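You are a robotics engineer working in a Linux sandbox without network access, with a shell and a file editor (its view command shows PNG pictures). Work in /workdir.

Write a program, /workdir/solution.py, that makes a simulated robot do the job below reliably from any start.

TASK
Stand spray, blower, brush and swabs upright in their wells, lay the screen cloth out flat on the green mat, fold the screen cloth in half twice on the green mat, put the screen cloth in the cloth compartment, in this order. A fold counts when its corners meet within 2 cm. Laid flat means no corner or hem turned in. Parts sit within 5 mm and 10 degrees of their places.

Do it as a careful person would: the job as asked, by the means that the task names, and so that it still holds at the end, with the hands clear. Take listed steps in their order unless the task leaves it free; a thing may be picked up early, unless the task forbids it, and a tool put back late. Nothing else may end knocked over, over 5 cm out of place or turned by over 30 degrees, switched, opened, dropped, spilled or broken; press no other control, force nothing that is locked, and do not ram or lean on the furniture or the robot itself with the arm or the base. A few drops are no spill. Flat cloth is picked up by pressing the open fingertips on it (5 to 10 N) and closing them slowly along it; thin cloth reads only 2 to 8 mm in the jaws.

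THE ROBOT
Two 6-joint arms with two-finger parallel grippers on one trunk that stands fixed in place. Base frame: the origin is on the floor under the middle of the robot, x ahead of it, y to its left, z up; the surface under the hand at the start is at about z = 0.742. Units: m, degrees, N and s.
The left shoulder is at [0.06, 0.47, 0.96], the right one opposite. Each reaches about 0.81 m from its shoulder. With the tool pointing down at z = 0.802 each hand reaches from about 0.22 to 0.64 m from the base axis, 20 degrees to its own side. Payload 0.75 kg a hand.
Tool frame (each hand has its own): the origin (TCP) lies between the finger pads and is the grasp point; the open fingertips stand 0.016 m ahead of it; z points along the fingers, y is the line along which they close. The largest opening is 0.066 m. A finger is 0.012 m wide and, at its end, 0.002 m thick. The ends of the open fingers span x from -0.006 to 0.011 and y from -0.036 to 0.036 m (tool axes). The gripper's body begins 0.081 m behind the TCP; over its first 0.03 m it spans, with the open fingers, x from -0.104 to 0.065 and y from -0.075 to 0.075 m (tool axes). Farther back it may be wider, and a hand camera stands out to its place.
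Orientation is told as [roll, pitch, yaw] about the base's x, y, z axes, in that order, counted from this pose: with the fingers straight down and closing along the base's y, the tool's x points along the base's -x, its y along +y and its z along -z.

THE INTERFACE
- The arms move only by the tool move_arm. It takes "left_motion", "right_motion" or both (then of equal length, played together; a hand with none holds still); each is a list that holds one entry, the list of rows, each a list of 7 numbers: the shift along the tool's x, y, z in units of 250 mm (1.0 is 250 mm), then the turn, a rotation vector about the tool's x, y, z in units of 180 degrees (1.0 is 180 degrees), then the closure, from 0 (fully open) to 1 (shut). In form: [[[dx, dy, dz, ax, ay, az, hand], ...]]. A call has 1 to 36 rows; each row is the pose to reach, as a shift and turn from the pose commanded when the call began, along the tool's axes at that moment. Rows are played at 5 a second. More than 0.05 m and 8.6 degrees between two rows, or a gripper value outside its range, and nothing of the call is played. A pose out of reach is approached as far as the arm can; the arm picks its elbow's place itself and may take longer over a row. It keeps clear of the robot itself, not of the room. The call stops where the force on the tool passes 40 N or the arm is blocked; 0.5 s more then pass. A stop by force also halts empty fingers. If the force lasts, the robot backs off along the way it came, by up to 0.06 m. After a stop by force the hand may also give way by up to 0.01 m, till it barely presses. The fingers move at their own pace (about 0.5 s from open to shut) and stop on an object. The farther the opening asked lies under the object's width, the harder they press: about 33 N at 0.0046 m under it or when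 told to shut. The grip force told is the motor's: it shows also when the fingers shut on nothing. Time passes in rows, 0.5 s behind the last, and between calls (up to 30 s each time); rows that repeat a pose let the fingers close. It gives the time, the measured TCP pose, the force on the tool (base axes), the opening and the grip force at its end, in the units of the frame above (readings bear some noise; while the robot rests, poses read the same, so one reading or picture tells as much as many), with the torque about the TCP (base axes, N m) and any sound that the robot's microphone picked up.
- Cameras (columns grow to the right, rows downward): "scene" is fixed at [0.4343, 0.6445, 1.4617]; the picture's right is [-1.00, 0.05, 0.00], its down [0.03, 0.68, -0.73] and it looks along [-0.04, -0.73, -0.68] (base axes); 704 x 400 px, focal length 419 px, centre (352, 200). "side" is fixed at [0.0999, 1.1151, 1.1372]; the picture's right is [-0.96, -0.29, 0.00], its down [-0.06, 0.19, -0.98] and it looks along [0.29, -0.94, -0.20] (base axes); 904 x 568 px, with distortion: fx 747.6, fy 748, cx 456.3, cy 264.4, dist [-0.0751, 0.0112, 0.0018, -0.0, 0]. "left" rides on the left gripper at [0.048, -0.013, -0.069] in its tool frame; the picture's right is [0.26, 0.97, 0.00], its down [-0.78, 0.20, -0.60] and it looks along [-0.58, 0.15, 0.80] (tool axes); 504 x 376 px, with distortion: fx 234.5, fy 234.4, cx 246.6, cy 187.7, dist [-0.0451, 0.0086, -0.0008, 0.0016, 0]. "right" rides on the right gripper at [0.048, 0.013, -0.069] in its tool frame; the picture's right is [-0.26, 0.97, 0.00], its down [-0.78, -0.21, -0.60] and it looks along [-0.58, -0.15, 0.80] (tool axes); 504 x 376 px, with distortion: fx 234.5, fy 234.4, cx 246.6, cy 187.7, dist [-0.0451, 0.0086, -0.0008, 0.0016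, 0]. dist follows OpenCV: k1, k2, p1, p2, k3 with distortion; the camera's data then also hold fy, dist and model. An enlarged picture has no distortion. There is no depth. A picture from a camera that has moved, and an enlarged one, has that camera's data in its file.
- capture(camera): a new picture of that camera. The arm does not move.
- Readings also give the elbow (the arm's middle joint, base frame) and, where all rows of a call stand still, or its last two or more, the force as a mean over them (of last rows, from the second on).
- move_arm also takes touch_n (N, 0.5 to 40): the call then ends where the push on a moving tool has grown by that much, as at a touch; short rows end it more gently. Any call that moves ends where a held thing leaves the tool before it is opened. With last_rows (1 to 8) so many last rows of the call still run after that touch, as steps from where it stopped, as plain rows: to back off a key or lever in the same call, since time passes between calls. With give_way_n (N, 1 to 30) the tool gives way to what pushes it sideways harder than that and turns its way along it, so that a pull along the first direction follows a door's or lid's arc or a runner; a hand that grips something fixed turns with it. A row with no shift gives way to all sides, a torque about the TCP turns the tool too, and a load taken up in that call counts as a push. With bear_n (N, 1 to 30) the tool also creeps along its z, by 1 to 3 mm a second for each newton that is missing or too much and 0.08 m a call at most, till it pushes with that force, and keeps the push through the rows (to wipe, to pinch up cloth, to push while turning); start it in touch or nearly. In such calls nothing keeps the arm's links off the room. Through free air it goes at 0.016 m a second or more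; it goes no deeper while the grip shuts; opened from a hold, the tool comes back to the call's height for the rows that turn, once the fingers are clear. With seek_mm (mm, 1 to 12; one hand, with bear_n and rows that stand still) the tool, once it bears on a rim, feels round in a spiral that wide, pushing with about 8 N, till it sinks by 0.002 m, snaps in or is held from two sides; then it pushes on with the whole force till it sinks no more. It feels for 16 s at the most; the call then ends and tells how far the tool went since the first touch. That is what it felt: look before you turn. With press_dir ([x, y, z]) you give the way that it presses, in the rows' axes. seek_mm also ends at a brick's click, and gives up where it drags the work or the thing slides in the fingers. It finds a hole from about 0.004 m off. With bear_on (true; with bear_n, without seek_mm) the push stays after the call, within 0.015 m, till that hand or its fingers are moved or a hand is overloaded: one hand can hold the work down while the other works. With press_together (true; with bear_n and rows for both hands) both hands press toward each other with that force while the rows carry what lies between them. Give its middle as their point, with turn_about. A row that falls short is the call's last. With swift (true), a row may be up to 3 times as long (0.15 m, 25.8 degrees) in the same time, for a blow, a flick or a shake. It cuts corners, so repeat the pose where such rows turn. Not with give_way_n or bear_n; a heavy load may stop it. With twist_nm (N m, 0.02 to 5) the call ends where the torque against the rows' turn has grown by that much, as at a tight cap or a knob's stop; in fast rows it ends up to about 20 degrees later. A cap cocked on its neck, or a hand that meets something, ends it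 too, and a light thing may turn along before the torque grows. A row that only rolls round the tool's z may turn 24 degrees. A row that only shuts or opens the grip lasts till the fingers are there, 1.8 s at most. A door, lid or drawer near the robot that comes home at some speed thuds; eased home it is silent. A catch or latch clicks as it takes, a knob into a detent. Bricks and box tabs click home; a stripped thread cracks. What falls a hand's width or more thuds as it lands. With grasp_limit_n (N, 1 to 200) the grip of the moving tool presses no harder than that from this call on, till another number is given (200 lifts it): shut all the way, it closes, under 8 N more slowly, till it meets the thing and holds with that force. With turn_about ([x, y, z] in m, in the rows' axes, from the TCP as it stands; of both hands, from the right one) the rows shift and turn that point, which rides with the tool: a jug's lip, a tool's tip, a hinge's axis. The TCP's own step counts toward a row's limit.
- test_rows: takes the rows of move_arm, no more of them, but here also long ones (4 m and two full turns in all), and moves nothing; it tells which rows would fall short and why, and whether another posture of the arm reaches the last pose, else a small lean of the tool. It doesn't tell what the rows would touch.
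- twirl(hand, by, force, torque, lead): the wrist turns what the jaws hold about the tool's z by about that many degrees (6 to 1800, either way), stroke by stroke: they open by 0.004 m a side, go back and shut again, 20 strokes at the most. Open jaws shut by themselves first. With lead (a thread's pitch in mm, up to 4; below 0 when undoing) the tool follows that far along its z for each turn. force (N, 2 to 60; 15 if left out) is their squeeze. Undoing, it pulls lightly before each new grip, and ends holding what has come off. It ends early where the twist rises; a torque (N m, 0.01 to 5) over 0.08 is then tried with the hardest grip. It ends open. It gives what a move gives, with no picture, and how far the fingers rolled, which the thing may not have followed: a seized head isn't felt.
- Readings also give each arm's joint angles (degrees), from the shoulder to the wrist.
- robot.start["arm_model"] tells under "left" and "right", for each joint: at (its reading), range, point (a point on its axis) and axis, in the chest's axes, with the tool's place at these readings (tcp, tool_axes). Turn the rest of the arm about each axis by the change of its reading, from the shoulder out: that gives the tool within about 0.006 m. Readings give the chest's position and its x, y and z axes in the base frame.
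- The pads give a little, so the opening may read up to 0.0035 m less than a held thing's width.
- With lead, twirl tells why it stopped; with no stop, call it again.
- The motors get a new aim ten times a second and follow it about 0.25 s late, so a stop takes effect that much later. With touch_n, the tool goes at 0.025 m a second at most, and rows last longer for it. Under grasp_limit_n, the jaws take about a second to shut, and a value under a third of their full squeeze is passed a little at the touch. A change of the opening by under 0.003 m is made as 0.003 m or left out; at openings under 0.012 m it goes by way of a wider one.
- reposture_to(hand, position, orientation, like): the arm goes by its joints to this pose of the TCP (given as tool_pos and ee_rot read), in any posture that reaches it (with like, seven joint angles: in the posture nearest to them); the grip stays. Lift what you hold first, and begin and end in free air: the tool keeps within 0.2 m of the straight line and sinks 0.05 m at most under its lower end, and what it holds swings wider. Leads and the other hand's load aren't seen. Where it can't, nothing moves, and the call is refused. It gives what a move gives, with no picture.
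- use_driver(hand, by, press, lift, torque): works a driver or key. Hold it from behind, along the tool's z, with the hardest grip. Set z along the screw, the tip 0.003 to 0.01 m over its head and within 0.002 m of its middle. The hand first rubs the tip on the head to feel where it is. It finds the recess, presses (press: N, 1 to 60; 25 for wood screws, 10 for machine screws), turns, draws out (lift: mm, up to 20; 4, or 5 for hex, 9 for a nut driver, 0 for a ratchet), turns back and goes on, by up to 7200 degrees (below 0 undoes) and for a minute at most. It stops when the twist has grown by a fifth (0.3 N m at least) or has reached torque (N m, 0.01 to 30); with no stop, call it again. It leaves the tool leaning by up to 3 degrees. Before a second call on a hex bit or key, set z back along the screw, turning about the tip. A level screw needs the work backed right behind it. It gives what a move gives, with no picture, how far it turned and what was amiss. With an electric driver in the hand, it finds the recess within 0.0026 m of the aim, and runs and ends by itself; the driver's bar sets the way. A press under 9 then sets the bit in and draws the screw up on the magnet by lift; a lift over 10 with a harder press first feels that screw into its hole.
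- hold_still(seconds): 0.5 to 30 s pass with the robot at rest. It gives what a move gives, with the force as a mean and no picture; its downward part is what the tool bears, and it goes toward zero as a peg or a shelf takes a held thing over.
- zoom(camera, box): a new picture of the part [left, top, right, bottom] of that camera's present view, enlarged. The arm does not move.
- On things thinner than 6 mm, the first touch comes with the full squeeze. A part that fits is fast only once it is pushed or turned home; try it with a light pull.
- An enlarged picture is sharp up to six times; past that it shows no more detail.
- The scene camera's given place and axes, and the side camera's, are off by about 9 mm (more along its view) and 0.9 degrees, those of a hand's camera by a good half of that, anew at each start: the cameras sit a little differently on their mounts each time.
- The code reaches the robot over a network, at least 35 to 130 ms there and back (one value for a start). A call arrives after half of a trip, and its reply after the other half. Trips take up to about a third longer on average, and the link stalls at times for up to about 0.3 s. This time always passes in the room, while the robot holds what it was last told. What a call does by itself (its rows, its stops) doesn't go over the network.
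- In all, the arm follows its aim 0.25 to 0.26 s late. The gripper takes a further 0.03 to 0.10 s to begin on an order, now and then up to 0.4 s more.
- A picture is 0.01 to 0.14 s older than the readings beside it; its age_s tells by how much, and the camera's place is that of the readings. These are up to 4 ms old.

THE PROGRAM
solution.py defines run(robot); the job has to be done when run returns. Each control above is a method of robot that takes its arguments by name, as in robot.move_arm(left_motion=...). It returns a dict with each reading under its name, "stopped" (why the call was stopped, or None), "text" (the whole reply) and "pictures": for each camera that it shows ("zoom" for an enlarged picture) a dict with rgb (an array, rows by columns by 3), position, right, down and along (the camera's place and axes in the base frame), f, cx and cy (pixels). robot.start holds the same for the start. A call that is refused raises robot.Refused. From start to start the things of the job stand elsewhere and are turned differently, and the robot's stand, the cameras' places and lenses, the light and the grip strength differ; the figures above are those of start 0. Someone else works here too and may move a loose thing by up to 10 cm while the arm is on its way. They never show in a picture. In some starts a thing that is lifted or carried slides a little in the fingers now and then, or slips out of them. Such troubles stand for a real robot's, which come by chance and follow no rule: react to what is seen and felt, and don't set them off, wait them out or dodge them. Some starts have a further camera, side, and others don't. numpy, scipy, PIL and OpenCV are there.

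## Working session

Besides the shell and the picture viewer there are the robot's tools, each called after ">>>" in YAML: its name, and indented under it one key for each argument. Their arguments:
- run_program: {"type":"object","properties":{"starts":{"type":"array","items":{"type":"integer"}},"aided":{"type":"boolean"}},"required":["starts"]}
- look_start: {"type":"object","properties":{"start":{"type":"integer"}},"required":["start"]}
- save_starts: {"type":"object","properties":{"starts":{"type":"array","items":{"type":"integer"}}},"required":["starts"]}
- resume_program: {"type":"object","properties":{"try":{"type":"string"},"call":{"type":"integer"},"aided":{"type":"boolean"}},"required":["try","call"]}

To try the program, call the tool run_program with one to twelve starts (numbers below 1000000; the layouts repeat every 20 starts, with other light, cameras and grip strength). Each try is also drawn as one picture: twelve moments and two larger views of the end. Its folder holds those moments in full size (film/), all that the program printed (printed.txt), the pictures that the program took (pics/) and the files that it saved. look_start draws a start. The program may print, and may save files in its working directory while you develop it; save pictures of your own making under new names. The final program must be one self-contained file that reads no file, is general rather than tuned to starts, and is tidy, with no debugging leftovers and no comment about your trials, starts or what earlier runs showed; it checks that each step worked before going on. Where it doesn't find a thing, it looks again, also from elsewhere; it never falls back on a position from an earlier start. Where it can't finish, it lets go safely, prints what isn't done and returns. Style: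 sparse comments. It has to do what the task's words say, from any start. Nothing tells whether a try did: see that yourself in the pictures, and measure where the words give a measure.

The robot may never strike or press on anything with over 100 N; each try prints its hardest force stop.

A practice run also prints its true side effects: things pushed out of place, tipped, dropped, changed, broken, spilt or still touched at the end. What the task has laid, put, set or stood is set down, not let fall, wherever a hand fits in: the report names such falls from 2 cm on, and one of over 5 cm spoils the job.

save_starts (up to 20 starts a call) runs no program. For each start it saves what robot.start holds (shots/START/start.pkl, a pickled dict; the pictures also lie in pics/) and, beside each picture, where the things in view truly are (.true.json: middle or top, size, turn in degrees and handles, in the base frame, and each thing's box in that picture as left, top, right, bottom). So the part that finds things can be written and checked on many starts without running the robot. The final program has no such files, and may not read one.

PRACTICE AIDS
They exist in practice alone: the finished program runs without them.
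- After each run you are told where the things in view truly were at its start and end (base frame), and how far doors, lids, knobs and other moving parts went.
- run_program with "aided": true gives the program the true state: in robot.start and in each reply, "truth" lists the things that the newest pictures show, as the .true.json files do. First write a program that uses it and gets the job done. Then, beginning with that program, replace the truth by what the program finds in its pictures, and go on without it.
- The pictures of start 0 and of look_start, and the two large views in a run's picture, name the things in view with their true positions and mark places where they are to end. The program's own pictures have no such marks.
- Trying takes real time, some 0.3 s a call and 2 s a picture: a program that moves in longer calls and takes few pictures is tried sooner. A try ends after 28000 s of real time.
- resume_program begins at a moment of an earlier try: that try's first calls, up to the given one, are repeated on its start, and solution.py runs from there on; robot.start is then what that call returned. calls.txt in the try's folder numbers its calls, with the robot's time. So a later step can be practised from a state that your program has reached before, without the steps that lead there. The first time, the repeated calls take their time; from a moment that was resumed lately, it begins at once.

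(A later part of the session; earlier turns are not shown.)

View /workdir/tmp/m1.png

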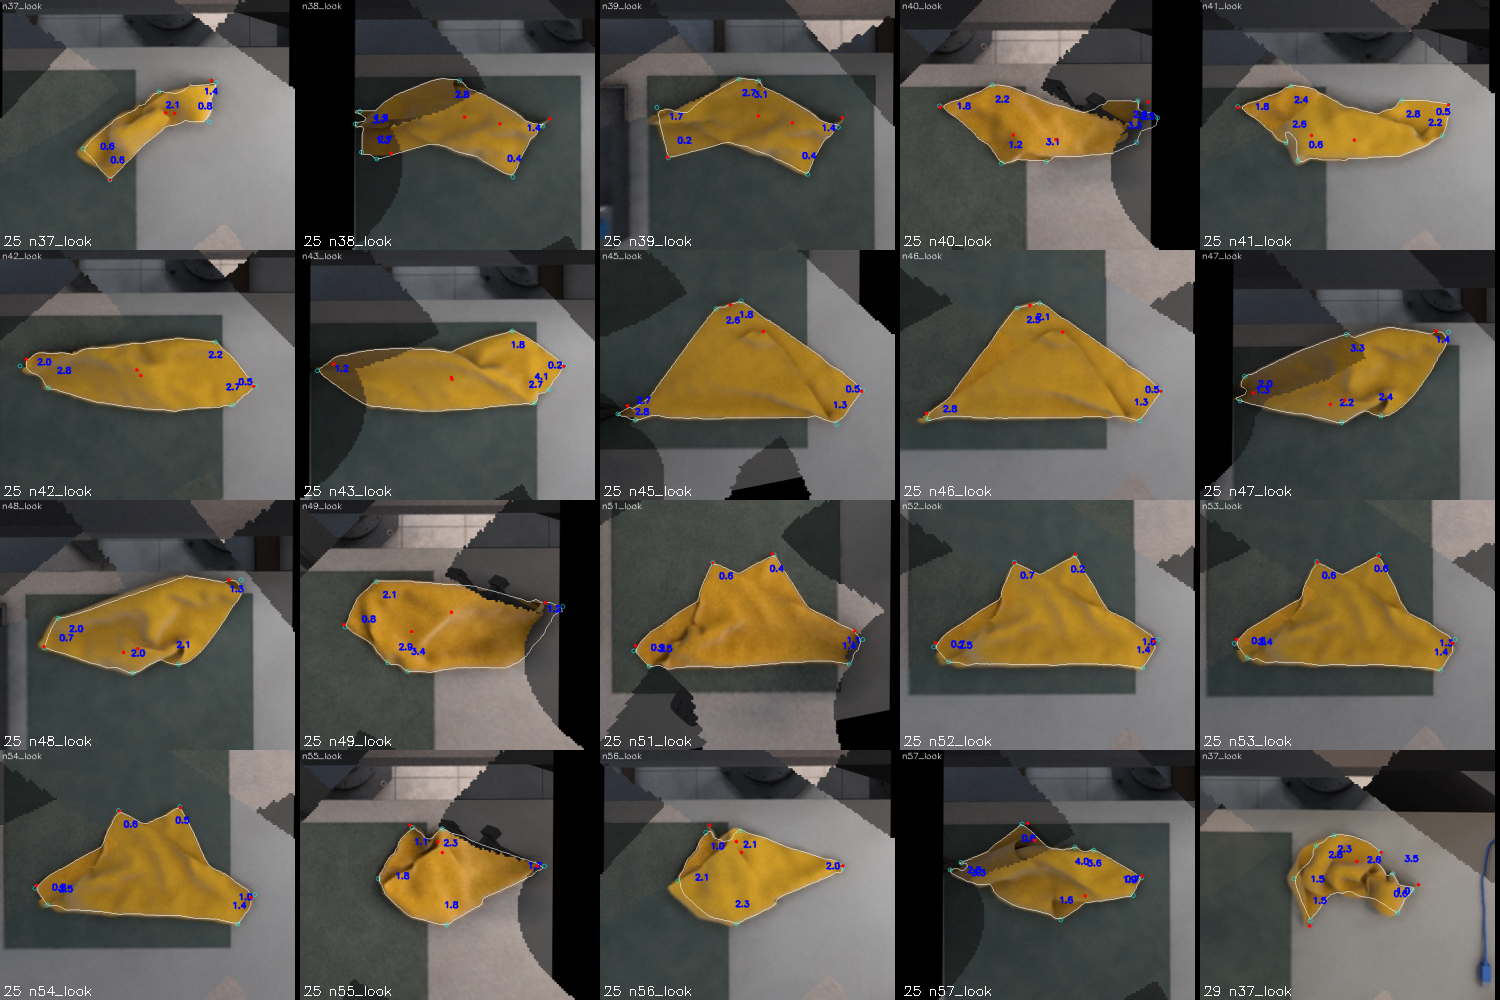

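```bash
cd /workdir && wc -l src/*.py dev/*.py && cat src/a_geometry.py src/b_arms.py
```

```text
   200 src/a_geometry.py
   378 src/b_arms.py
   189 src/c_calibration.py
   278 src/d_items.py
   142 src/e_sheet.py
   366 src/f_wells.py
   289 src/g_cloth.py
    69 src/h_folds.py
    40 dev/base0.py
     8 dev/build.py
    12 dev/cam0.py
    15 dev/cl.py
    92 dev/devtools.py
    62 dev/fit0.py
    46 dev/fit1.py
    40 dev/fit2.py
    20 dev/fit3.py
    19 dev/fit4.py
     9 dev/grid.py
  1928 dev/lib.py
    13 dev/mont.py
    18 dev/off.py
   195 dev/old_flatten.py
    11 dev/sheet.py
    14 dev/t1.py
    15 dev/t10.py
    18 dev/t11.py
    14 dev/t12.py
    14 dev/t13.py
    21 dev/t14.py
     9 dev/t15.py
    17 dev/t16.py
    10 dev/t17.py
    18 dev/t18.py
    13 dev/t19.py
     7 dev/t2.py
    13 dev/t20.py
    10 dev/t21.py
    10 dev/t22.py
    16 dev/t23.py
    10 dev/t24.py
     6 dev/t3.py
    22 dev/t4.py
    12 dev/t5.py
    20 dev/t6.py
    20 dev/t7.py
    12 dev/t8.py
    13 dev/t9.py
     3 dev/vs.py
    22 dev/x1.py
    33 dev/x10.py
    17 dev/x11.py
    14 dev/x12.py
    19 dev/x13.py
    20 dev/x14.py
    26 dev/x15.py
     7 dev/x16.py
    15 dev/x17.py
     8 dev/x18.py
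     5 dev/x19.py
    26 dev/x2.py
    50 dev/x20.py
    19 dev/x21.py
    50 dev/x22.py
    76 dev/x23.py
    22 dev/x3.py
    12 dev/x4.py
    24 dev/x5.py
     9 dev/x6.py
    33 dev/x7.py
    11 dev/x8.py
    24 dev/x9.py
    58 dev/xlib.py
  5376 total
"""Packs a cleaning kit: four upright items into their wells, then the cloth, flattened and folded twice."""
import itertools

import cv2
import numpy as np
from scipy.ndimage import gaussian_filter, map_coordinates
from scipy.optimize import least_squares
from scipy.spatial import cKDTree
from scipy.spatial.transform import Rotation

HANDS = ("left", "right")
TABLE_Z = 0.740
MAT_Z = 0.742
UP = np.array([0.0, 0.0, 1.0])
POINTING_DOWN = np.diag([-1.0, 1.0, -1.0])
JAW = 0.066
TIP = 0.016


class GiveUp(Exception):
    """A step could not be done."""


class Lost(Exception):
    """A thing is not where it should be, on the table or in a hand."""


# ---------------------------------------------------------------- geometry

def norm(v):
    return np.linalg.norm(v, axis=-1)


def unit(v):
    v = np.asarray(v, float)
    return v / np.maximum(norm(v), 1e-12)[..., None]


def rotation(vector):
    return cv2.Rodrigues(np.asarray(vector, float))[0]


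def turn_between(a, b):
    """Rotation vector, in base axes, that takes orientation a to b."""
    return Rotation.from_matrix(b @ a.T).as_rotvec()


def yawed(degrees):
    return rotation(UP * np.radians(degrees))


def facing(heading, lean=0.0, spin=0.0):
    """Fingers down, rolled by spin, then leaning towards the heading."""
    return yawed(heading) @ rotation([0, -np.radians(lean), 0]) @ yawed(spin) @ POINTING_DOWN


def tilt_of(pose):
    """Rotation vector that takes fingers pointing down to those of the pose."""
    axis = np.cross(-UP, pose[1][:, 2])
    return unit(axis) * np.arctan2(norm(axis), -pose[1][2, 2])


def lean_of(pose):
    return np.degrees(norm(tilt_of(pose)))


def raised(pose, height):
    return pose[0] + height * UP, pose[1]


def tip_of(pose):
    return pose[0] + TIP * pose[1][:, 2]


def bearing(v):
    return np.degrees(np.arctan2(v[1], v[0]))


def towards(degrees):
    return np.array([np.cos(np.radians(degrees)), np.sin(np.radians(degrees))])


def wrap(degrees, period=360.0):
    return (degrees + period / 2) % period - period / 2


def at(xy, z):
    return np.array([xy[0], xy[1], z], float)


def left_of(v):
    return np.stack([-v[..., 1], v[..., 0]], -1)


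def blobs(mask, least=1):
    """Connected parts of a mask, largest first."""
    count, labels, stats, _ = cv2.connectedComponentsWithStats(mask.astype(np.uint8))
    order = 1 + np.argsort(-stats[1:, cv2.CC_STAT_AREA])
    return [labels == k for k in order if stats[k, cv2.CC_STAT_AREA] >= least]


def morph(mask, operation, size):
    kernel = cv2.getStructuringElement(cv2.MORPH_ELLIPSE, (size, size))
    return cv2.morphologyEx(mask.astype(np.uint8), operation, kernel) > 0


def sample(image, pixels, outside=np.nan):
    where = np.moveaxis(np.asarray(pixels)[..., ::-1], -1, 0)
    return map_coordinates(image, where, order=1, cval=outside)


class View:
    """A picture and the pose of the camera that took it."""

    def __init__(self, picture):
        self.rgb, self.cache = picture["rgb"], {}
        self.size = np.array(self.rgb.shape[1::-1])
        self.focal = np.array([picture["f"], picture.get("fy", picture["f"])])
        self.centre = np.array([picture["cx"], picture["cy"]]) - 0.5
        self.dist = np.asarray(picture.get("dist", np.zeros(5)), float)
        u, _, v = np.linalg.svd(np.array([picture["right"], picture["down"], picture["along"]]).T)
        self.told = (np.array(picture["position"], float), u @ v)
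        self.position, self.axes = self.told

    def project(self, points, pose=None):
        position, axes = pose or (self.position, self.axes)
        c = (np.asarray(points) - position) @ axes
        depth = np.maximum(c[..., 2], 1e-4)
        x, y = c[..., 0] / depth, c[..., 1] / depth
        k1, k2, p1, p2, k3 = self.dist
        r = np.minimum(x * x + y * y, 3.0)
        s = 1 + r * (k1 + r * (k2 + r * k3))
        near = r < 3.0
        xd = x * s + near * (2 * p1 * x * y + p2 * (r + 2 * x * x))
        yd = y * s + near * (p1 * (r + 2 * y * y) + 2 * p2 * x * y)
        return np.stack([xd, yd], -1) * self.focal + self.centre

    def rays(self, pixels):
        pixels = np.asarray(pixels, float)
        flat = ((pixels - self.centre) / self.focal).reshape(-1, 1, 2)
        flat = cv2.undistortPoints(flat, np.eye(3), self.dist).reshape(pixels.shape)
        return unit(np.concatenate([flat, np.ones(flat.shape[:-1] + (1,))], -1) @ self.axes.T)

    def on_plane(self, pixels, z):
        rays = self.rays(pixels)
        return self.position + rays * ((z - self.position[2]) / np.minimum(rays[..., 2:], -1e-3))

    def scale(self, point):
        """Pixels to the metre at this point."""
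        return self.focal[0] / norm(point - self.position)

    def inside(self, pixels, margin=0):
        return np.all((pixels >= margin) & (pixels <= self.size - 1 - margin), -1)

    def shows(self, points):
        """Whether points are in the picture and not behind an arm or the camera's own fingers."""
        rays = unit(points - self.position)
        free = self.inside(self.project(points), 2)
        for centre, radius in self.balls:
            free &= rays @ (centre - self.position) < np.sqrt(max(norm(centre - self.position) ** 2 - radius ** 2, 0))
        if self.tool is not None:
            eye, rays = (self.position - self.tool[0]) @ self.tool[1], rays @ self.tool[1]
            depth = (points - self.tool[0]) @ self.tool[1][:, 2]
            for back in np.linspace(0, 0.075, 22):
                p = eye + rays * ((TIP + 0.003 - back - eye[2]) / np.maximum(rays[..., 2:], 0.01))
                beyond = abs(p[..., 1]) - self.gap / 2
                free &= ((depth < p[..., 2]) | (abs(p[..., 0] - 0.001) > 0.009 + 0.2 * back)
                         | (beyond < -0.0015) | (beyond > 0.008 + 0.6 * back))
        return free

    def logs(self, blur):
        if blur not in self.cache:
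            self.cache[blur] = cv2.split(np.log(cv2.GaussianBlur(self.rgb.astype(np.float32), (0, 0), blur) + 3))
        return self.cache[blur]

    def colours(self, blur=0.8):
        """Log brightness and the log ratios red/green and blue/green."""
        red, green, blue = self.logs(blur)
        return (red + green + blue) / 3, red - green, blue - green


class Raster:
    """A grid on a level plane, onto which views are warped. Rows run along x, columns along y."""

    def __init__(self, low, high, step):
        self.low, self.step = np.asarray(low, float), step
        self.shape = tuple(np.ceil((np.asarray(high) - self.low) / step).astype(int))
        self.xy = self.low + np.moveaxis(np.indices(self.shape), 0, -1) * step

    def warp(self, view, image, z, outside=0):
        pixels = view.project(np.dstack([self.xy, np.full(self.shape, z)]))
        pixels = np.clip(pixels, -1e4, 1e4).astype(np.float32)
        return cv2.remap(image.astype(np.float32), pixels, None, cv2.INTER_LINEAR, borderValue=[outside] * 3)

    def cells(self, xy):
        """Points as (column, row), the order that OpenCV uses."""
        return ((np.asarray(xy)[..., :2] - self.low) / self.step)[..., ::-1]

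    def points(self, cells):
        return self.low + np.asarray(cells, float)[..., ::-1] * self.step
# ---------------------------------------------------------------- arms

JOINTS = [0, 1, 3, 4, 5, 6]
# How far each joint trails its aim, by friction and by droop: a fixed part and a part per N m.
FRICTION = np.radians([[0.17, 0.50, 0.48, 0.17, 0.24, 0.20], [0, 0.10, 0, 0, 0, 0]])
DROOP = np.radians([[0, 0.25, 0, 0, 0, 0], [0, 0.17, 0.11, 0.7, 0.38, 0]])
# Error terms of an arm: joint zeros, sag per N m, stand shift, camera shift, camera turn.
ERROR_MEAN = np.r_[np.zeros(6), np.radians([0, 0.04, 0.13, 0, -0.3, 0]), np.zeros(9)]
ERROR_SPREAD = np.r_[np.radians([1, 1, 1, 3, 1.5, 3]), np.radians([0.01, 0.03, 0.05, 0.3, 0.2, 0.1]),
                     [0.003] * 3, [0.005] * 3, np.radians([0.5] * 3)]


class Arm:
    """Kinematics of one arm, with the errors between its readings and its true pose."""

    def __init__(self, side, start):
        model = start["arm_model"][side]
        chest, chest_axes = np.array(start["chest position"]), np.array(start["chest axes"]).T
        self.side = side
        self.zero = np.radians(model["at"])[JOINTS]
        self.limits = np.radians(model["range"])[JOINTS]
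        self.pivots = chest + np.array(model["point"])[JOINTS] @ chest_axes.T
        self.hinges = unit(np.array(model["axis"])[JOINTS] @ chest_axes.T)
        u, _, v = np.linalg.svd(chest_axes @ np.array(model["tool_axes"]).T)
        self.home = (chest + chest_axes @ model["tcp"], u @ v)
        self.shoulder = self.pivots[1]
        self.hand_length = norm(self.home[0] - self.pivots[4])
        self.links = norm(np.diff(self.pivots[[1, 2, 4]], axis=0))
        self.span = self.links.sum()
        upper, lower = unit(np.diff(self.pivots[[1, 2, 4]], axis=0))
        self.straight_elbow = self.zero[2] - np.arccos(upper @ lower)
        position, axes = View(start["pictures"][side]).told
        tcp = np.array(start[side + "_tool_pos"])
< truncated lines 332-386 >
...eturn joints - self.errors[6:12] * self.torques(joints)

    def camera(self, tool, errors=None):
        errors = self.errors if errors is None else errors
        return (tool[0] + tool[1] @ (self.mount[0] + errors[15:18]),
                tool[1] @ rotation(errors[18:21]) @ self.mount[1])

    def joints_of(self, view):
        axes = view.told[1] @ self.mount[1].T
        return self.inverse(view.told[0] - axes @ self.mount[0], axes, self.joints)

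    def read(self, reply):
        axes = Rotation.from_euler("xyz", reply[self.side + "_ee_rot"], degrees=True).as_matrix() @ POINTING_DOWN
        rough = np.radians(reply[self.side + "_joint angles"])[JOINTS]
        self.joints = self.inverse(np.array(reply[self.side + "_tool_pos"]), axes, rough)
        self.gap = reply[self.side + "_finger_gap"]

    @property
    def pose(self):
        return self.true_pose(self.joints)

    def outward(self, point):
        return bearing(np.asarray(point)[:2] - self.shoulder[:2])

    def can(self, pose):
        """Whether the pose is in reach, clear of the joints' ends and of a straight wrist."""
        position, axes = pose
        stretch = position - self.hand_length * axes[:, 2] - self.shoulder
        length, (upper, lower) = norm(stretch), self.links
        if not 0.19 < length < self.span - 0.014:
            return False
        rise = np.arcsin(stretch[2] / length)
        raised = rise + np.arccos((upper ** 2 + length ** 2 - lower ** 2) / (2 * upper * length))
        slope = rise - np.arccos((lower ** 2 + length ** 2 - upper ** 2) / (2 * lower * length))
        out = unit(at(stretch, 0))
        forearm = out * np.cos(slope) + UP * np.sin(slope)
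        hinge = unit(np.cross(forearm, axes[:, 2]))
        return (raised > np.radians(11) and hinge @ np.cross(UP, out) > -0.5 and hinge @ axes[:, 1] > -0.93
                and np.cos(np.radians(119)) < forearm @ axes[:, 2] < np.cos(np.radians(20)))

    def reach(self, point, yaw=None, least=0, most=70, ahead=0.0):
        """The pose at a point that leans outward no more than it has to, or None."""
        out = self.outward(point)
        for lean in np.arange(least, most + 0.1, 2):
            axes = facing(out, lean, 0 if yaw is None else yaw - out)
            if self.can((point - ahead * axes[:, 2], axes)):
                return point - ahead * axes[:, 2], axes
        return None

    def level(self, point, yaw):
        """The most upright pose that has both fingertips at the height of the point, or None."""
        for lean in sorted(range(-30, 41, 2), key=abs):
            axes = facing(yaw, lean)
            if self.can((point - TIP * axes[:, 2], axes)):
                return point - TIP * axes[:, 2], axes
        return None

    def bulk(self):
        """Balls, as (centre, radius), that enclose the arm and the hand."""
        tcp, axes = self.pose
        joints = self.forward(self.joints + self.errors[:6])[2][[1, 2, 4]]
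        chain = np.vstack([self.shoulder - 0.1 * UP, joints, tcp - 0.12 * axes[:, 2]])
        balls = [(p, 0.07) for a, b in zip(chain, chain[1:]) for p in np.linspace(a, b, 6)]
        return balls + [(tcp + axes @ [x, 0, z], radius) for x, z, radius in (
            (-0.05, -0.13, 0.1), (0.02, -0.11, 0.09), (0.06, -0.075, 0.045), (0, -0.055, 0.03 + self.gap / 2),
            (0, -0.025, 0.02 + self.gap / 2), (0, 0.003, 0.015 + self.gap / 2))]

    def above(self, pose, height):
        """A pose higher up with the same yaw."""
        return self.reach(pose[0] + height * UP, self.yaw(pose)) or (pose[0] + height * UP, pose[1])

    def yaw(self, pose):
        return bearing(-(rotation(-tilt_of(pose)) @ pose[1])[:, 0])

    def blend(self, a, b, part):
        """Orientation between two poses; the roll goes the way round that the wrist allows."""
        def split(pose):
            out = self.outward(pose[0])
            return np.r_[tilt_of(pose), out + wrap(self.yaw(pose) - out)]
        mixed = split(a) * (1 - part) + split(b) * part
        return rotation(mixed[:3]) @ facing(mixed[3])

    def line(self, start, end, count):
        return [(start[0] + (end[0] - start[0]) * k / count, self.blend(start, end, k / count))
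                for k in range(1, count + 1)]

    def rows_needed(self, start, end, speed):
        path = [start] + self.line(start, end, 4)
        turn = sum(norm(turn_between(a[1], b[1])) for a, b in zip(path, path[1:]))
        return max(1, int(np.ceil(max(norm(end[0] - start[0]) / (speed / 5), np.degrees(turn) / 6.5))))


class Rig:
    """The robot, moved and looked through in true coordinates."""

    def __init__(self, robot):
        self.robot = robot
        self.arms = {side: Arm(side, robot.start) for side in HANDS}
        self.scene = View(robot.start["pictures"]["scene"]).told
        self.reply = robot.start

    def take(self, reply):
        self.reply = reply
        for arm in self.arms.values():
            arm.read(reply)
        return reply

    def send(self, plans, **options):
        """Plays lists of (joint aims, closure). Gives the reason of a stop, or None."""
        rows = {side: [(*self.arms[side].forward(q)[:2], closure) for q, closure in plan]
                for side, plan in plans.items()}
        last = {side: self.arms[side].aim for side in plans}
        steps = []
        for row in zip(*rows.values()):
            row = dict(zip(rows, row))
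            turns = {side: turn_between(last[side][1], row[side][1]) for side in row}
            longest = max(max(norm(row[s][0] - last[s][0]) / 0.049, norm(turns[s]) / 0.147) for s in row)
            parts = 1 + int(longest / (3 if options.get("swift") else 1))
            for part in np.arange(1, parts + 1) / parts:
                steps.append({s: (last[s][0] + (row[s][0] - last[s][0]) * part,
                                  rotation(turns[s] * part) @ last[s][1], row[s][2]) for s in row})
            last = row
        for chunk in np.array_split(np.arange(len(steps)), -(-len(steps) // 36)):
            motions = {}
            for side in plans:
                origin, axes = self.arms[side].aim
                motions[side + "_motion"] = [[
                    [*map(float, axes.T @ (p - origin) / 0.25), *map(float, axes.T @ turn_between(axes, r) / np.pi),
                     float(np.clip(closure, 0, 1))] for p, r, closure in (steps[k][side] for k in chunk)]]
            stopped = self.take(self.robot.move_arm(**motions, **options))["stopped"]
            for side in plans:
                arm = self.arms[side]
                arm.aim, arm.closure = steps[chunk[-1]][side][:2], steps[chunk[-1]][side][2]
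                if stopped:
                    arm.aim, arm.goal, arm.wanted = arm.forward(arm.joints)[:2], arm.pose, arm.joints
                    arm.aim_known = False
            if stopped:
                return stopped
        return None

    def follow(self, paths, closures=None, relax=True, **options):
        """Follows equally long lists of true poses, leading each joint by its friction."""
        plans = {}
        for side, path in paths.items():
            arm = self.arms[side]
            joints, ways = [arm.wanted], [np.zeros(6)]
            for pose in path:
                joints.append(arm.joints_for(pose, joints[-1]))
                ways.append(np.clip(ways[-1] + (joints[-1] - joints[-2]) / np.radians(0.3), -1, 1))
            shut = np.broadcast_to((closures or {}).get(side, arm.closure), len(path))
            plans[side] = [(arm.servo_aim(q, way), c) for q, way, c in zip(joints[1:], ways[1:], shut)]
            if relax:
                plans[side] += [plans[side][-1]] * 2 + [(arm.servo_aim(joints[-1], 0), shut[-1])]
            arm.goal, arm.wanted = path[-1], joints[-1]
        return self.send(plans, **options)

    def move(self, speed=0.17, closures=None, relax=True, **routes):
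        """Goes in straight lines through a pose, or a list of poses, for each hand given."""
        routes = {side: route if isinstance(route, list) else [route] for side, route in routes.items()}
        paths = {side: [self.arms[side].goal] for side in routes}
        for side in routes:
            arm = self.arms[side]
            if not arm.aim_known and arm.goal[0][2] > TABLE_Z + 0.04:
                self.synchronise(side)
        for leg in zip(*routes.values()):
            count = max(self.arms[side].rows_needed(paths[side][-1], end, speed) for side, end in zip(routes, leg))
            for side, end in zip(routes, leg):
                paths[side] += self.arms[side].line(paths[side][-1], end, count)
        stopped = self.follow({side: path[1:] for side, path in paths.items()}, closures, relax)
        for side in routes:
            arm = self.arms[side]
            if abs(arm.wanted - arm.joints).max() > np.radians(2.5) or norm(arm.pose[0] - arm.goal[0]) > 0.009:
                arm.aim_known = False
        return stopped

    def settle(self, *sides, within=0.0012):
        """Nudges the joints until the tools are at their goals."""
        extra = {side: np.zeros(6) for side in sides}
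        for side in sides:
            if not self.arms[side].aim_known and self.arms[side].goal[0][2] > TABLE_Z + 0.04:
                self.synchronise(side)
        for _ in range(4):
            plans = {}
            for side in sides:
                arm = self.arms[side]
                miss = arm.wanted - arm.joints
                if norm(arm.pose[0] - arm.goal[0]) > within or norm(miss) > np.radians(1.0):
                    extra[side] = np.where(extra[side] * miss > 0, extra[side], 0) + 0.7 * miss.clip(-0.02, 0.02)
                    push = arm.servo_aim(arm.wanted + extra[side], 0.9 * np.tanh(miss / np.radians(0.04)))
                    plans[side] = [(push, arm.closure)] * 3 + [(arm.servo_aim(arm.wanted, 0), arm.closure)]
            if not plans or self.send(plans):
                return

    def home_in(self, side, poses):
        """Goes through poses that lie close together, adding at each what the joints fell short by before."""
        arm, way, extra = self.arms[side], np.zeros(6), np.zeros(6)
        for pose in poses:
            joints = arm.joints_for(pose, arm.wanted)
            way = np.clip(way + (joints - arm.wanted) / np.radians(0.3), -1, 1)
            arm.goal, arm.wanted = pose, joints
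            if self.send({side: [(arm.servo_aim(joints + extra, way), arm.closure)] * 2}):
                raise Lost
            extra += 0.7 * (joints - arm.joints).clip(-0.01, 0.01)
            log("  home", ((arm.pose[0] - pose[0]) * 1000).round(1), np.degrees(arm.joints - joints).round(2))

    def synchronise(self, side):
        """Makes the controller's aim known again; only in free air."""
        arm = self.arms[side]
        position, axes = arm.forward(arm.servo_aim(arm.wanted, 0))[:2]
        angles = Rotation.from_matrix(axes @ POINTING_DOWN).as_euler("xyz", degrees=True)
        like = np.zeros(7)
        like[JOINTS] = np.degrees(arm.wanted)
        try:
            self.take(self.robot.reposture_to(hand=side, position=position.tolist(), orientation=angles.tolist(),
                                              like=like.tolist()))
            arm.aim, arm.aim_known = (position, axes), True
        except self.robot.Refused:
            pass

    def jaws(self, openings, rows=2, **options):
        """Sets the opening, in metres, of each hand given."""
        plans = {}
        for side, opening in openings.items():
            arm = self.arms[side]
            still = arm.inverse(*arm.aim, arm.wanted)
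            plans[side] = [(still, closure) for closure in np.linspace(arm.closure, 1 - opening / JAW, rows + 1)[1:]]
        return self.send(plans, **options)

    def press(self, side, force, opening=None, rows=3, way=-UP, **options):
        """Bears with a force, straight down unless told otherwise, and may close the fingers meanwhile."""
        arm = self.arms[side]
        opening = JAW * (1 - arm.closure) if opening is None else opening
        aim = arm.aim
        stopped = self.jaws({side: opening}, rows, bear_n=force, press_dir=(way @ aim[1]).tolist(), **options)
        if not stopped:
            arm.aim = (aim[0] + way * (way @ (arm.forward(arm.joints)[0] - aim[0])), aim[1])
        arm.goal, arm.wanted, arm.aim_known = arm.pose, arm.joints, False
        return stopped

    def look(self, camera, box=None):
        if box is None:
            view = View(self.robot.capture(camera=camera)["pictures"][camera])
        else:
            view = View(self.robot.zoom(camera=camera, box=[int(v) for v in box])["pictures"]["zoom"])
        view.camera, view.tool = camera, None
        view.balls = [ball for side in HANDS if side != camera for ball in self.arms[side].bulk()]
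        if camera == "scene":
            view.position, view.axes = self.scene
        else:
            arm = self.arms[camera]
            view.joints, view.gap = arm.joints_of(view), arm.gap
            view.tool = arm.true_pose(view.joints)
            view.position, view.axes = arm.camera(view.tool)
        return view

    def look_at(self, camera, points, margin=1.15):
        """An enlarged picture that takes in these points."""
        frame = View(self.robot.start["pictures"][camera])
        pose = self.scene if camera == "scene" else self.arms[camera].camera(self.arms[camera].pose)
        pixels = np.clip(frame.project(points, pose), 0, frame.size)
        low, high = pixels.min(0), pixels.max(0)
        half = frame.size / 2 * np.clip(((high - low) * margin / frame.size).max(), 1 / 6, 1)
        middle = np.clip((low + high) / 2, half, frame.size - half)
        if half[0] > 0.45 * frame.size[0]:
            return self.look(camera)
        return self.look(camera, np.round(np.r_[middle - half, middle + half]))

    def lift(self, *sides, height=0.87):
        """Raises those hands straight up that are lower than this."""
        low = {side: self.arms[side].goal for side in sides if self.arms[side].goal[0][2] < height - 0.01}
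        if low:
            self.move(relax=False, **{side: [(pose[0] + 0.03 * UP, pose[1]), self.arms[side].above(pose, max(height - pose[0][2], 0.03))]
                                      for side, pose in low.items()})

    def vantage(self, side, target, distance):
        """A pose from which the hand's camera sees the target between the open fingers."""
        arm = self.arms[side]
        for lean in range(0, 62, 3):
            axes = facing(arm.outward(target), lean)
            pose = (target - axes @ (arm.mount[0] + distance * unit([-0.42, 0, 1])), axes)
            if arm.can(pose):
                return pose
        return self.parked(side)

    def parked(self, side):
        arm = self.arms[side]
        out = 12.0 if side == "left" else 0.0
        return at(arm.shoulder[:2] + 0.27 * towards(out), 1.03), facing(out)

    def park(self, *sides):
        self.move(speed=0.22, **{side: self.parked(side) for side in sides or HANDS})
```

```bash
cd /workdir && cat src/e_sheet.py
```

```text
# ---------------------------------------------------------------- seeing the cloth

CLOTH = 0.29
CLOTH_Z = MAT_Z + 0.001
CLEAN = 1.0


def yellowness(view):
    """Above 0.5 on the cloth, in its shadows and its sheen too."""
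    _, red, blue = view.colours(0.6)
    hue, logs = (red > -0.05) & (red < 0.6), view.logs(0.6)
    chroma, sure = np.exp(logs[0]) - np.exp(logs[2]), hue & (red - blue > 1.0)
    level = np.median(chroma[sure]) if sure.sum() > 50 else np.inf
    return hue * np.maximum((red - blue) / 2.0, 1.2 * chroma / level).clip(0, 1)


class Hold:
    """A place on the cloth's outline, with the way into the cloth."""

    def __init__(self, point, inward=None, flaw=0.0):
        self.point, self.inward, self.flaw = point, inward, flaw

    def hems(self, toward=None):
        return [(0.0, self.point, self.inward)]


class Vertex:
    """A convex bend of the cloth's outline, with the two edges that leave it."""

    def __init__(self, outline, index):
        self.tip = outline[index]
        self.edges, anchors, runs = [], [], []
        for way in (-1, 1):
            points = outline[(index + way * np.arange(4, len(outline) // 2)) % len(outline)]
            middle = points[:16].mean(0)
            along = np.linalg.svd(points[:16] - middle)[2][0]
            along *= np.sign(along @ (middle - self.tip))
            reach = (points - self.tip) @ along
            astray = abs((points - middle) @ left_of(along)) > 0.004 + 0.1 * reach
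            self.edges.append(along)
            anchors.append(middle)
            runs.append(reach[np.argmax(np.r_[astray[1:], True])])
        self.run = min(runs)
        self.inward = unit(sum(self.edges))
        self.angle = np.degrees(np.arccos(np.clip(self.edges[0] @ self.edges[1], -1, 1)))
        normals = left_of(np.array(self.edges))
        self.normals = normals * np.sign(normals @ self.inward)[:, None]
        self.point = self.tip
        if 50 < self.angle < 130:
            self.point = np.linalg.solve(self.normals, (self.normals * anchors).sum(1))
        self.blunt = norm(self.point - self.tip)
        self.flaw = abs(self.angle - 90) / 25 + self.blunt / 0.025 + max(0.0, 1 - self.run / 0.09)

    def hems(self, toward=None):
        """Places beside it to pinch, as (cost, point on the hem, way into the cloth)."""
        return [(0.0 if toward is None else 2 * (1 - edge @ unit(toward)), self.point + 0.012 * edge, normal)
                for edge, normal in zip(self.edges, self.normals)]


class Sheet:
    """The cloth's outline on the table."""

    def __init__(self, grid, mask, z):
        cells = max(cv2.findContours(mask.astype(np.uint8), cv2.RETR_EXTERNAL, cv2.CHAIN_APPROX_NONE)[0], key=len)
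        rough = gaussian_filter(grid.points(cells[:, 0]), (1.2, 0), mode="wrap")
        rough = np.vstack([rough, rough[:1]])
        length = np.r_[0, np.cumsum(norm(np.diff(rough, axis=0)))]
        outline = np.stack([np.interp(np.arange(0, length[-1], 0.002), length, c) for c in rough.T], -1)
        area = (left_of(outline) * np.roll(outline, -1, 0)).sum() / 2
        self.grid, self.mask, self.z = grid, mask, z
        self.outline, self.area = outline[::1 if area > 0 else -1], abs(area)
        self.centre = grid.xy[mask].mean(0)
        self.box = Rectangle.around(self.outline)
        before = self.outline - np.roll(self.outline, 10, 0)
        after = np.roll(before, -10, 0)
        bend = np.degrees(np.arctan2((left_of(before) * after).sum(1), (before * after).sum(1)))
        self.bend, self.normals = bend, left_of(unit(np.roll(self.outline, -4, 0) - np.roll(self.outline, 4, 0)))
        peaks = (bend > 28) & (bend == np.max([np.roll(bend, k) for k in range(-10, 11)], 0))
        self.vertices = [Vertex(self.outline, k) for k in np.flatnonzero(peaks)]

    def nearest(self, point):
        return min(self.vertices, key=lambda v: norm(v.point - point))

    def holds(self, clear=0.035):
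        """The clean corners, and places on smooth stretches of the outline."""
        tips = np.array([v.tip for v in self.vertices] + [[9, 9]])
        smooth = ((abs(self.bend) < 20) & self.covers(self.outline + 0.032 * self.normals)
                  & (norm(self.outline[:, None] - tips).min(1) > clear))
        return [v for v in self.vertices if v.flaw < CLEAN] + [
            Hold(self.outline[k], self.normals[k], CLEAN + abs(self.bend[k]) / 40) for k in np.flatnonzero(smooth)[::5]]

    def covers(self, points):
        return sample(np.float32(self.mask), self.grid.cells(points), 0) > 0.5

    def shift_in(self, view, spot):
        """How far the outline near a spot lies from where it was, by a closer view."""
        near = (norm(self.outline - spot) < 0.07) & view.shows(np.c_[self.outline, np.full(len(self.outline), self.z)])
        tries = np.mgrid[-10:11, -10:11].reshape(2, -1).T / 1000
        yellow = cv2.GaussianBlur(np.float32(yellowness(view) > 0.5), (0, 0), 1.5)
        inner, outer = (self.outline[near] + tries[:, None] + step * self.normals[near] for step in (0.0025, -0.0025))
        inner, outer = (sample(yellow, view.project(np.dstack([xy, np.full(xy.shape[:2], self.z)])), 0) for xy in (inner, outer))
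        rating = (inner - outer).sum(1) / (near.sum() + 3) - 12 * norm(tries)
        log("shift", tries[rating.argmax()], round(rating.max(), 2), near.sum())
        if rating.max() < 0.3:
            raise Lost
        return tries[rating.argmax()]

    def gap_to(self, points):
        return norm(np.asarray(points)[..., None, :] - self.outline).min(-1)

    def fills(self, size, within):
        """Whether the outline is a full rectangle of this size."""
        corners = self.box.corners()
        rim = np.concatenate([np.linspace(a, b, 20) for a, b in zip(corners, np.roll(corners, 1, 0))])
        return abs(np.sort(self.box.size) - np.sort(size)).max() < within and self.gap_to(rim).max() < within


def sheet_in(views, z):
    """The cloth where all hand cameras that see a place show it, or None. The scene camera fills in the rest."""
    grid = Raster((0.12, -0.75), (0.85, 0.55), 0.0015)
    points = np.dstack([grid.xy, np.full(grid.shape, z)])[::3, ::3]
    yellow = np.array([grid.warp(view, yellowness(view), z) > 0.5 for view in views])
    shown = np.array([cv2.resize(view.shows(points).astype(np.uint8), grid.shape[::-1]) > 0 for view in views[:-1]])
    mask = np.where(shown.any(0), (yellow[:-1] | ~shown).all(0), yellow.any(0))
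    parts = blobs(morph(mask, cv2.MORPH_CLOSE, 5), 1000)
    return Sheet(grid, parts[0], z) if parts else None


def see_cloth(rig, around, sides=HANDS, distance=0.48, z=CLOTH_Z):
    """Looks at the cloth with these hands, and again from elsewhere if it is not where it was thought."""
    for elsewhere in ((0.38, 0.15), (0.45, -0.15), (0.42, -0.4), (0.55, 0.2), (0.42, 0.0)):
        rig.lift(*sides, height=0.9)
        rig.move(speed=0.22, closures=dict.fromkeys(sides, 0.0),
                 **{side: rig.vantage(side, at(around, z), distance) for side in sides})
        region = at(around, z) + 0.25 * np.array(list(itertools.product((-1, 1), (-1, 1), (0,))))
        views = [rig.look(side) for side in sides] + [rig.look_at("scene", region, 1.0)]
        sheet = sheet_in(views, z)
        if sheet and norm(sheet.centre - around) < 0.13:
            sheet.views = views
            return sheet
        around = sheet.centre if sheet else np.array(elsewhere)
    raise GiveUp("the cloth was not found")
```

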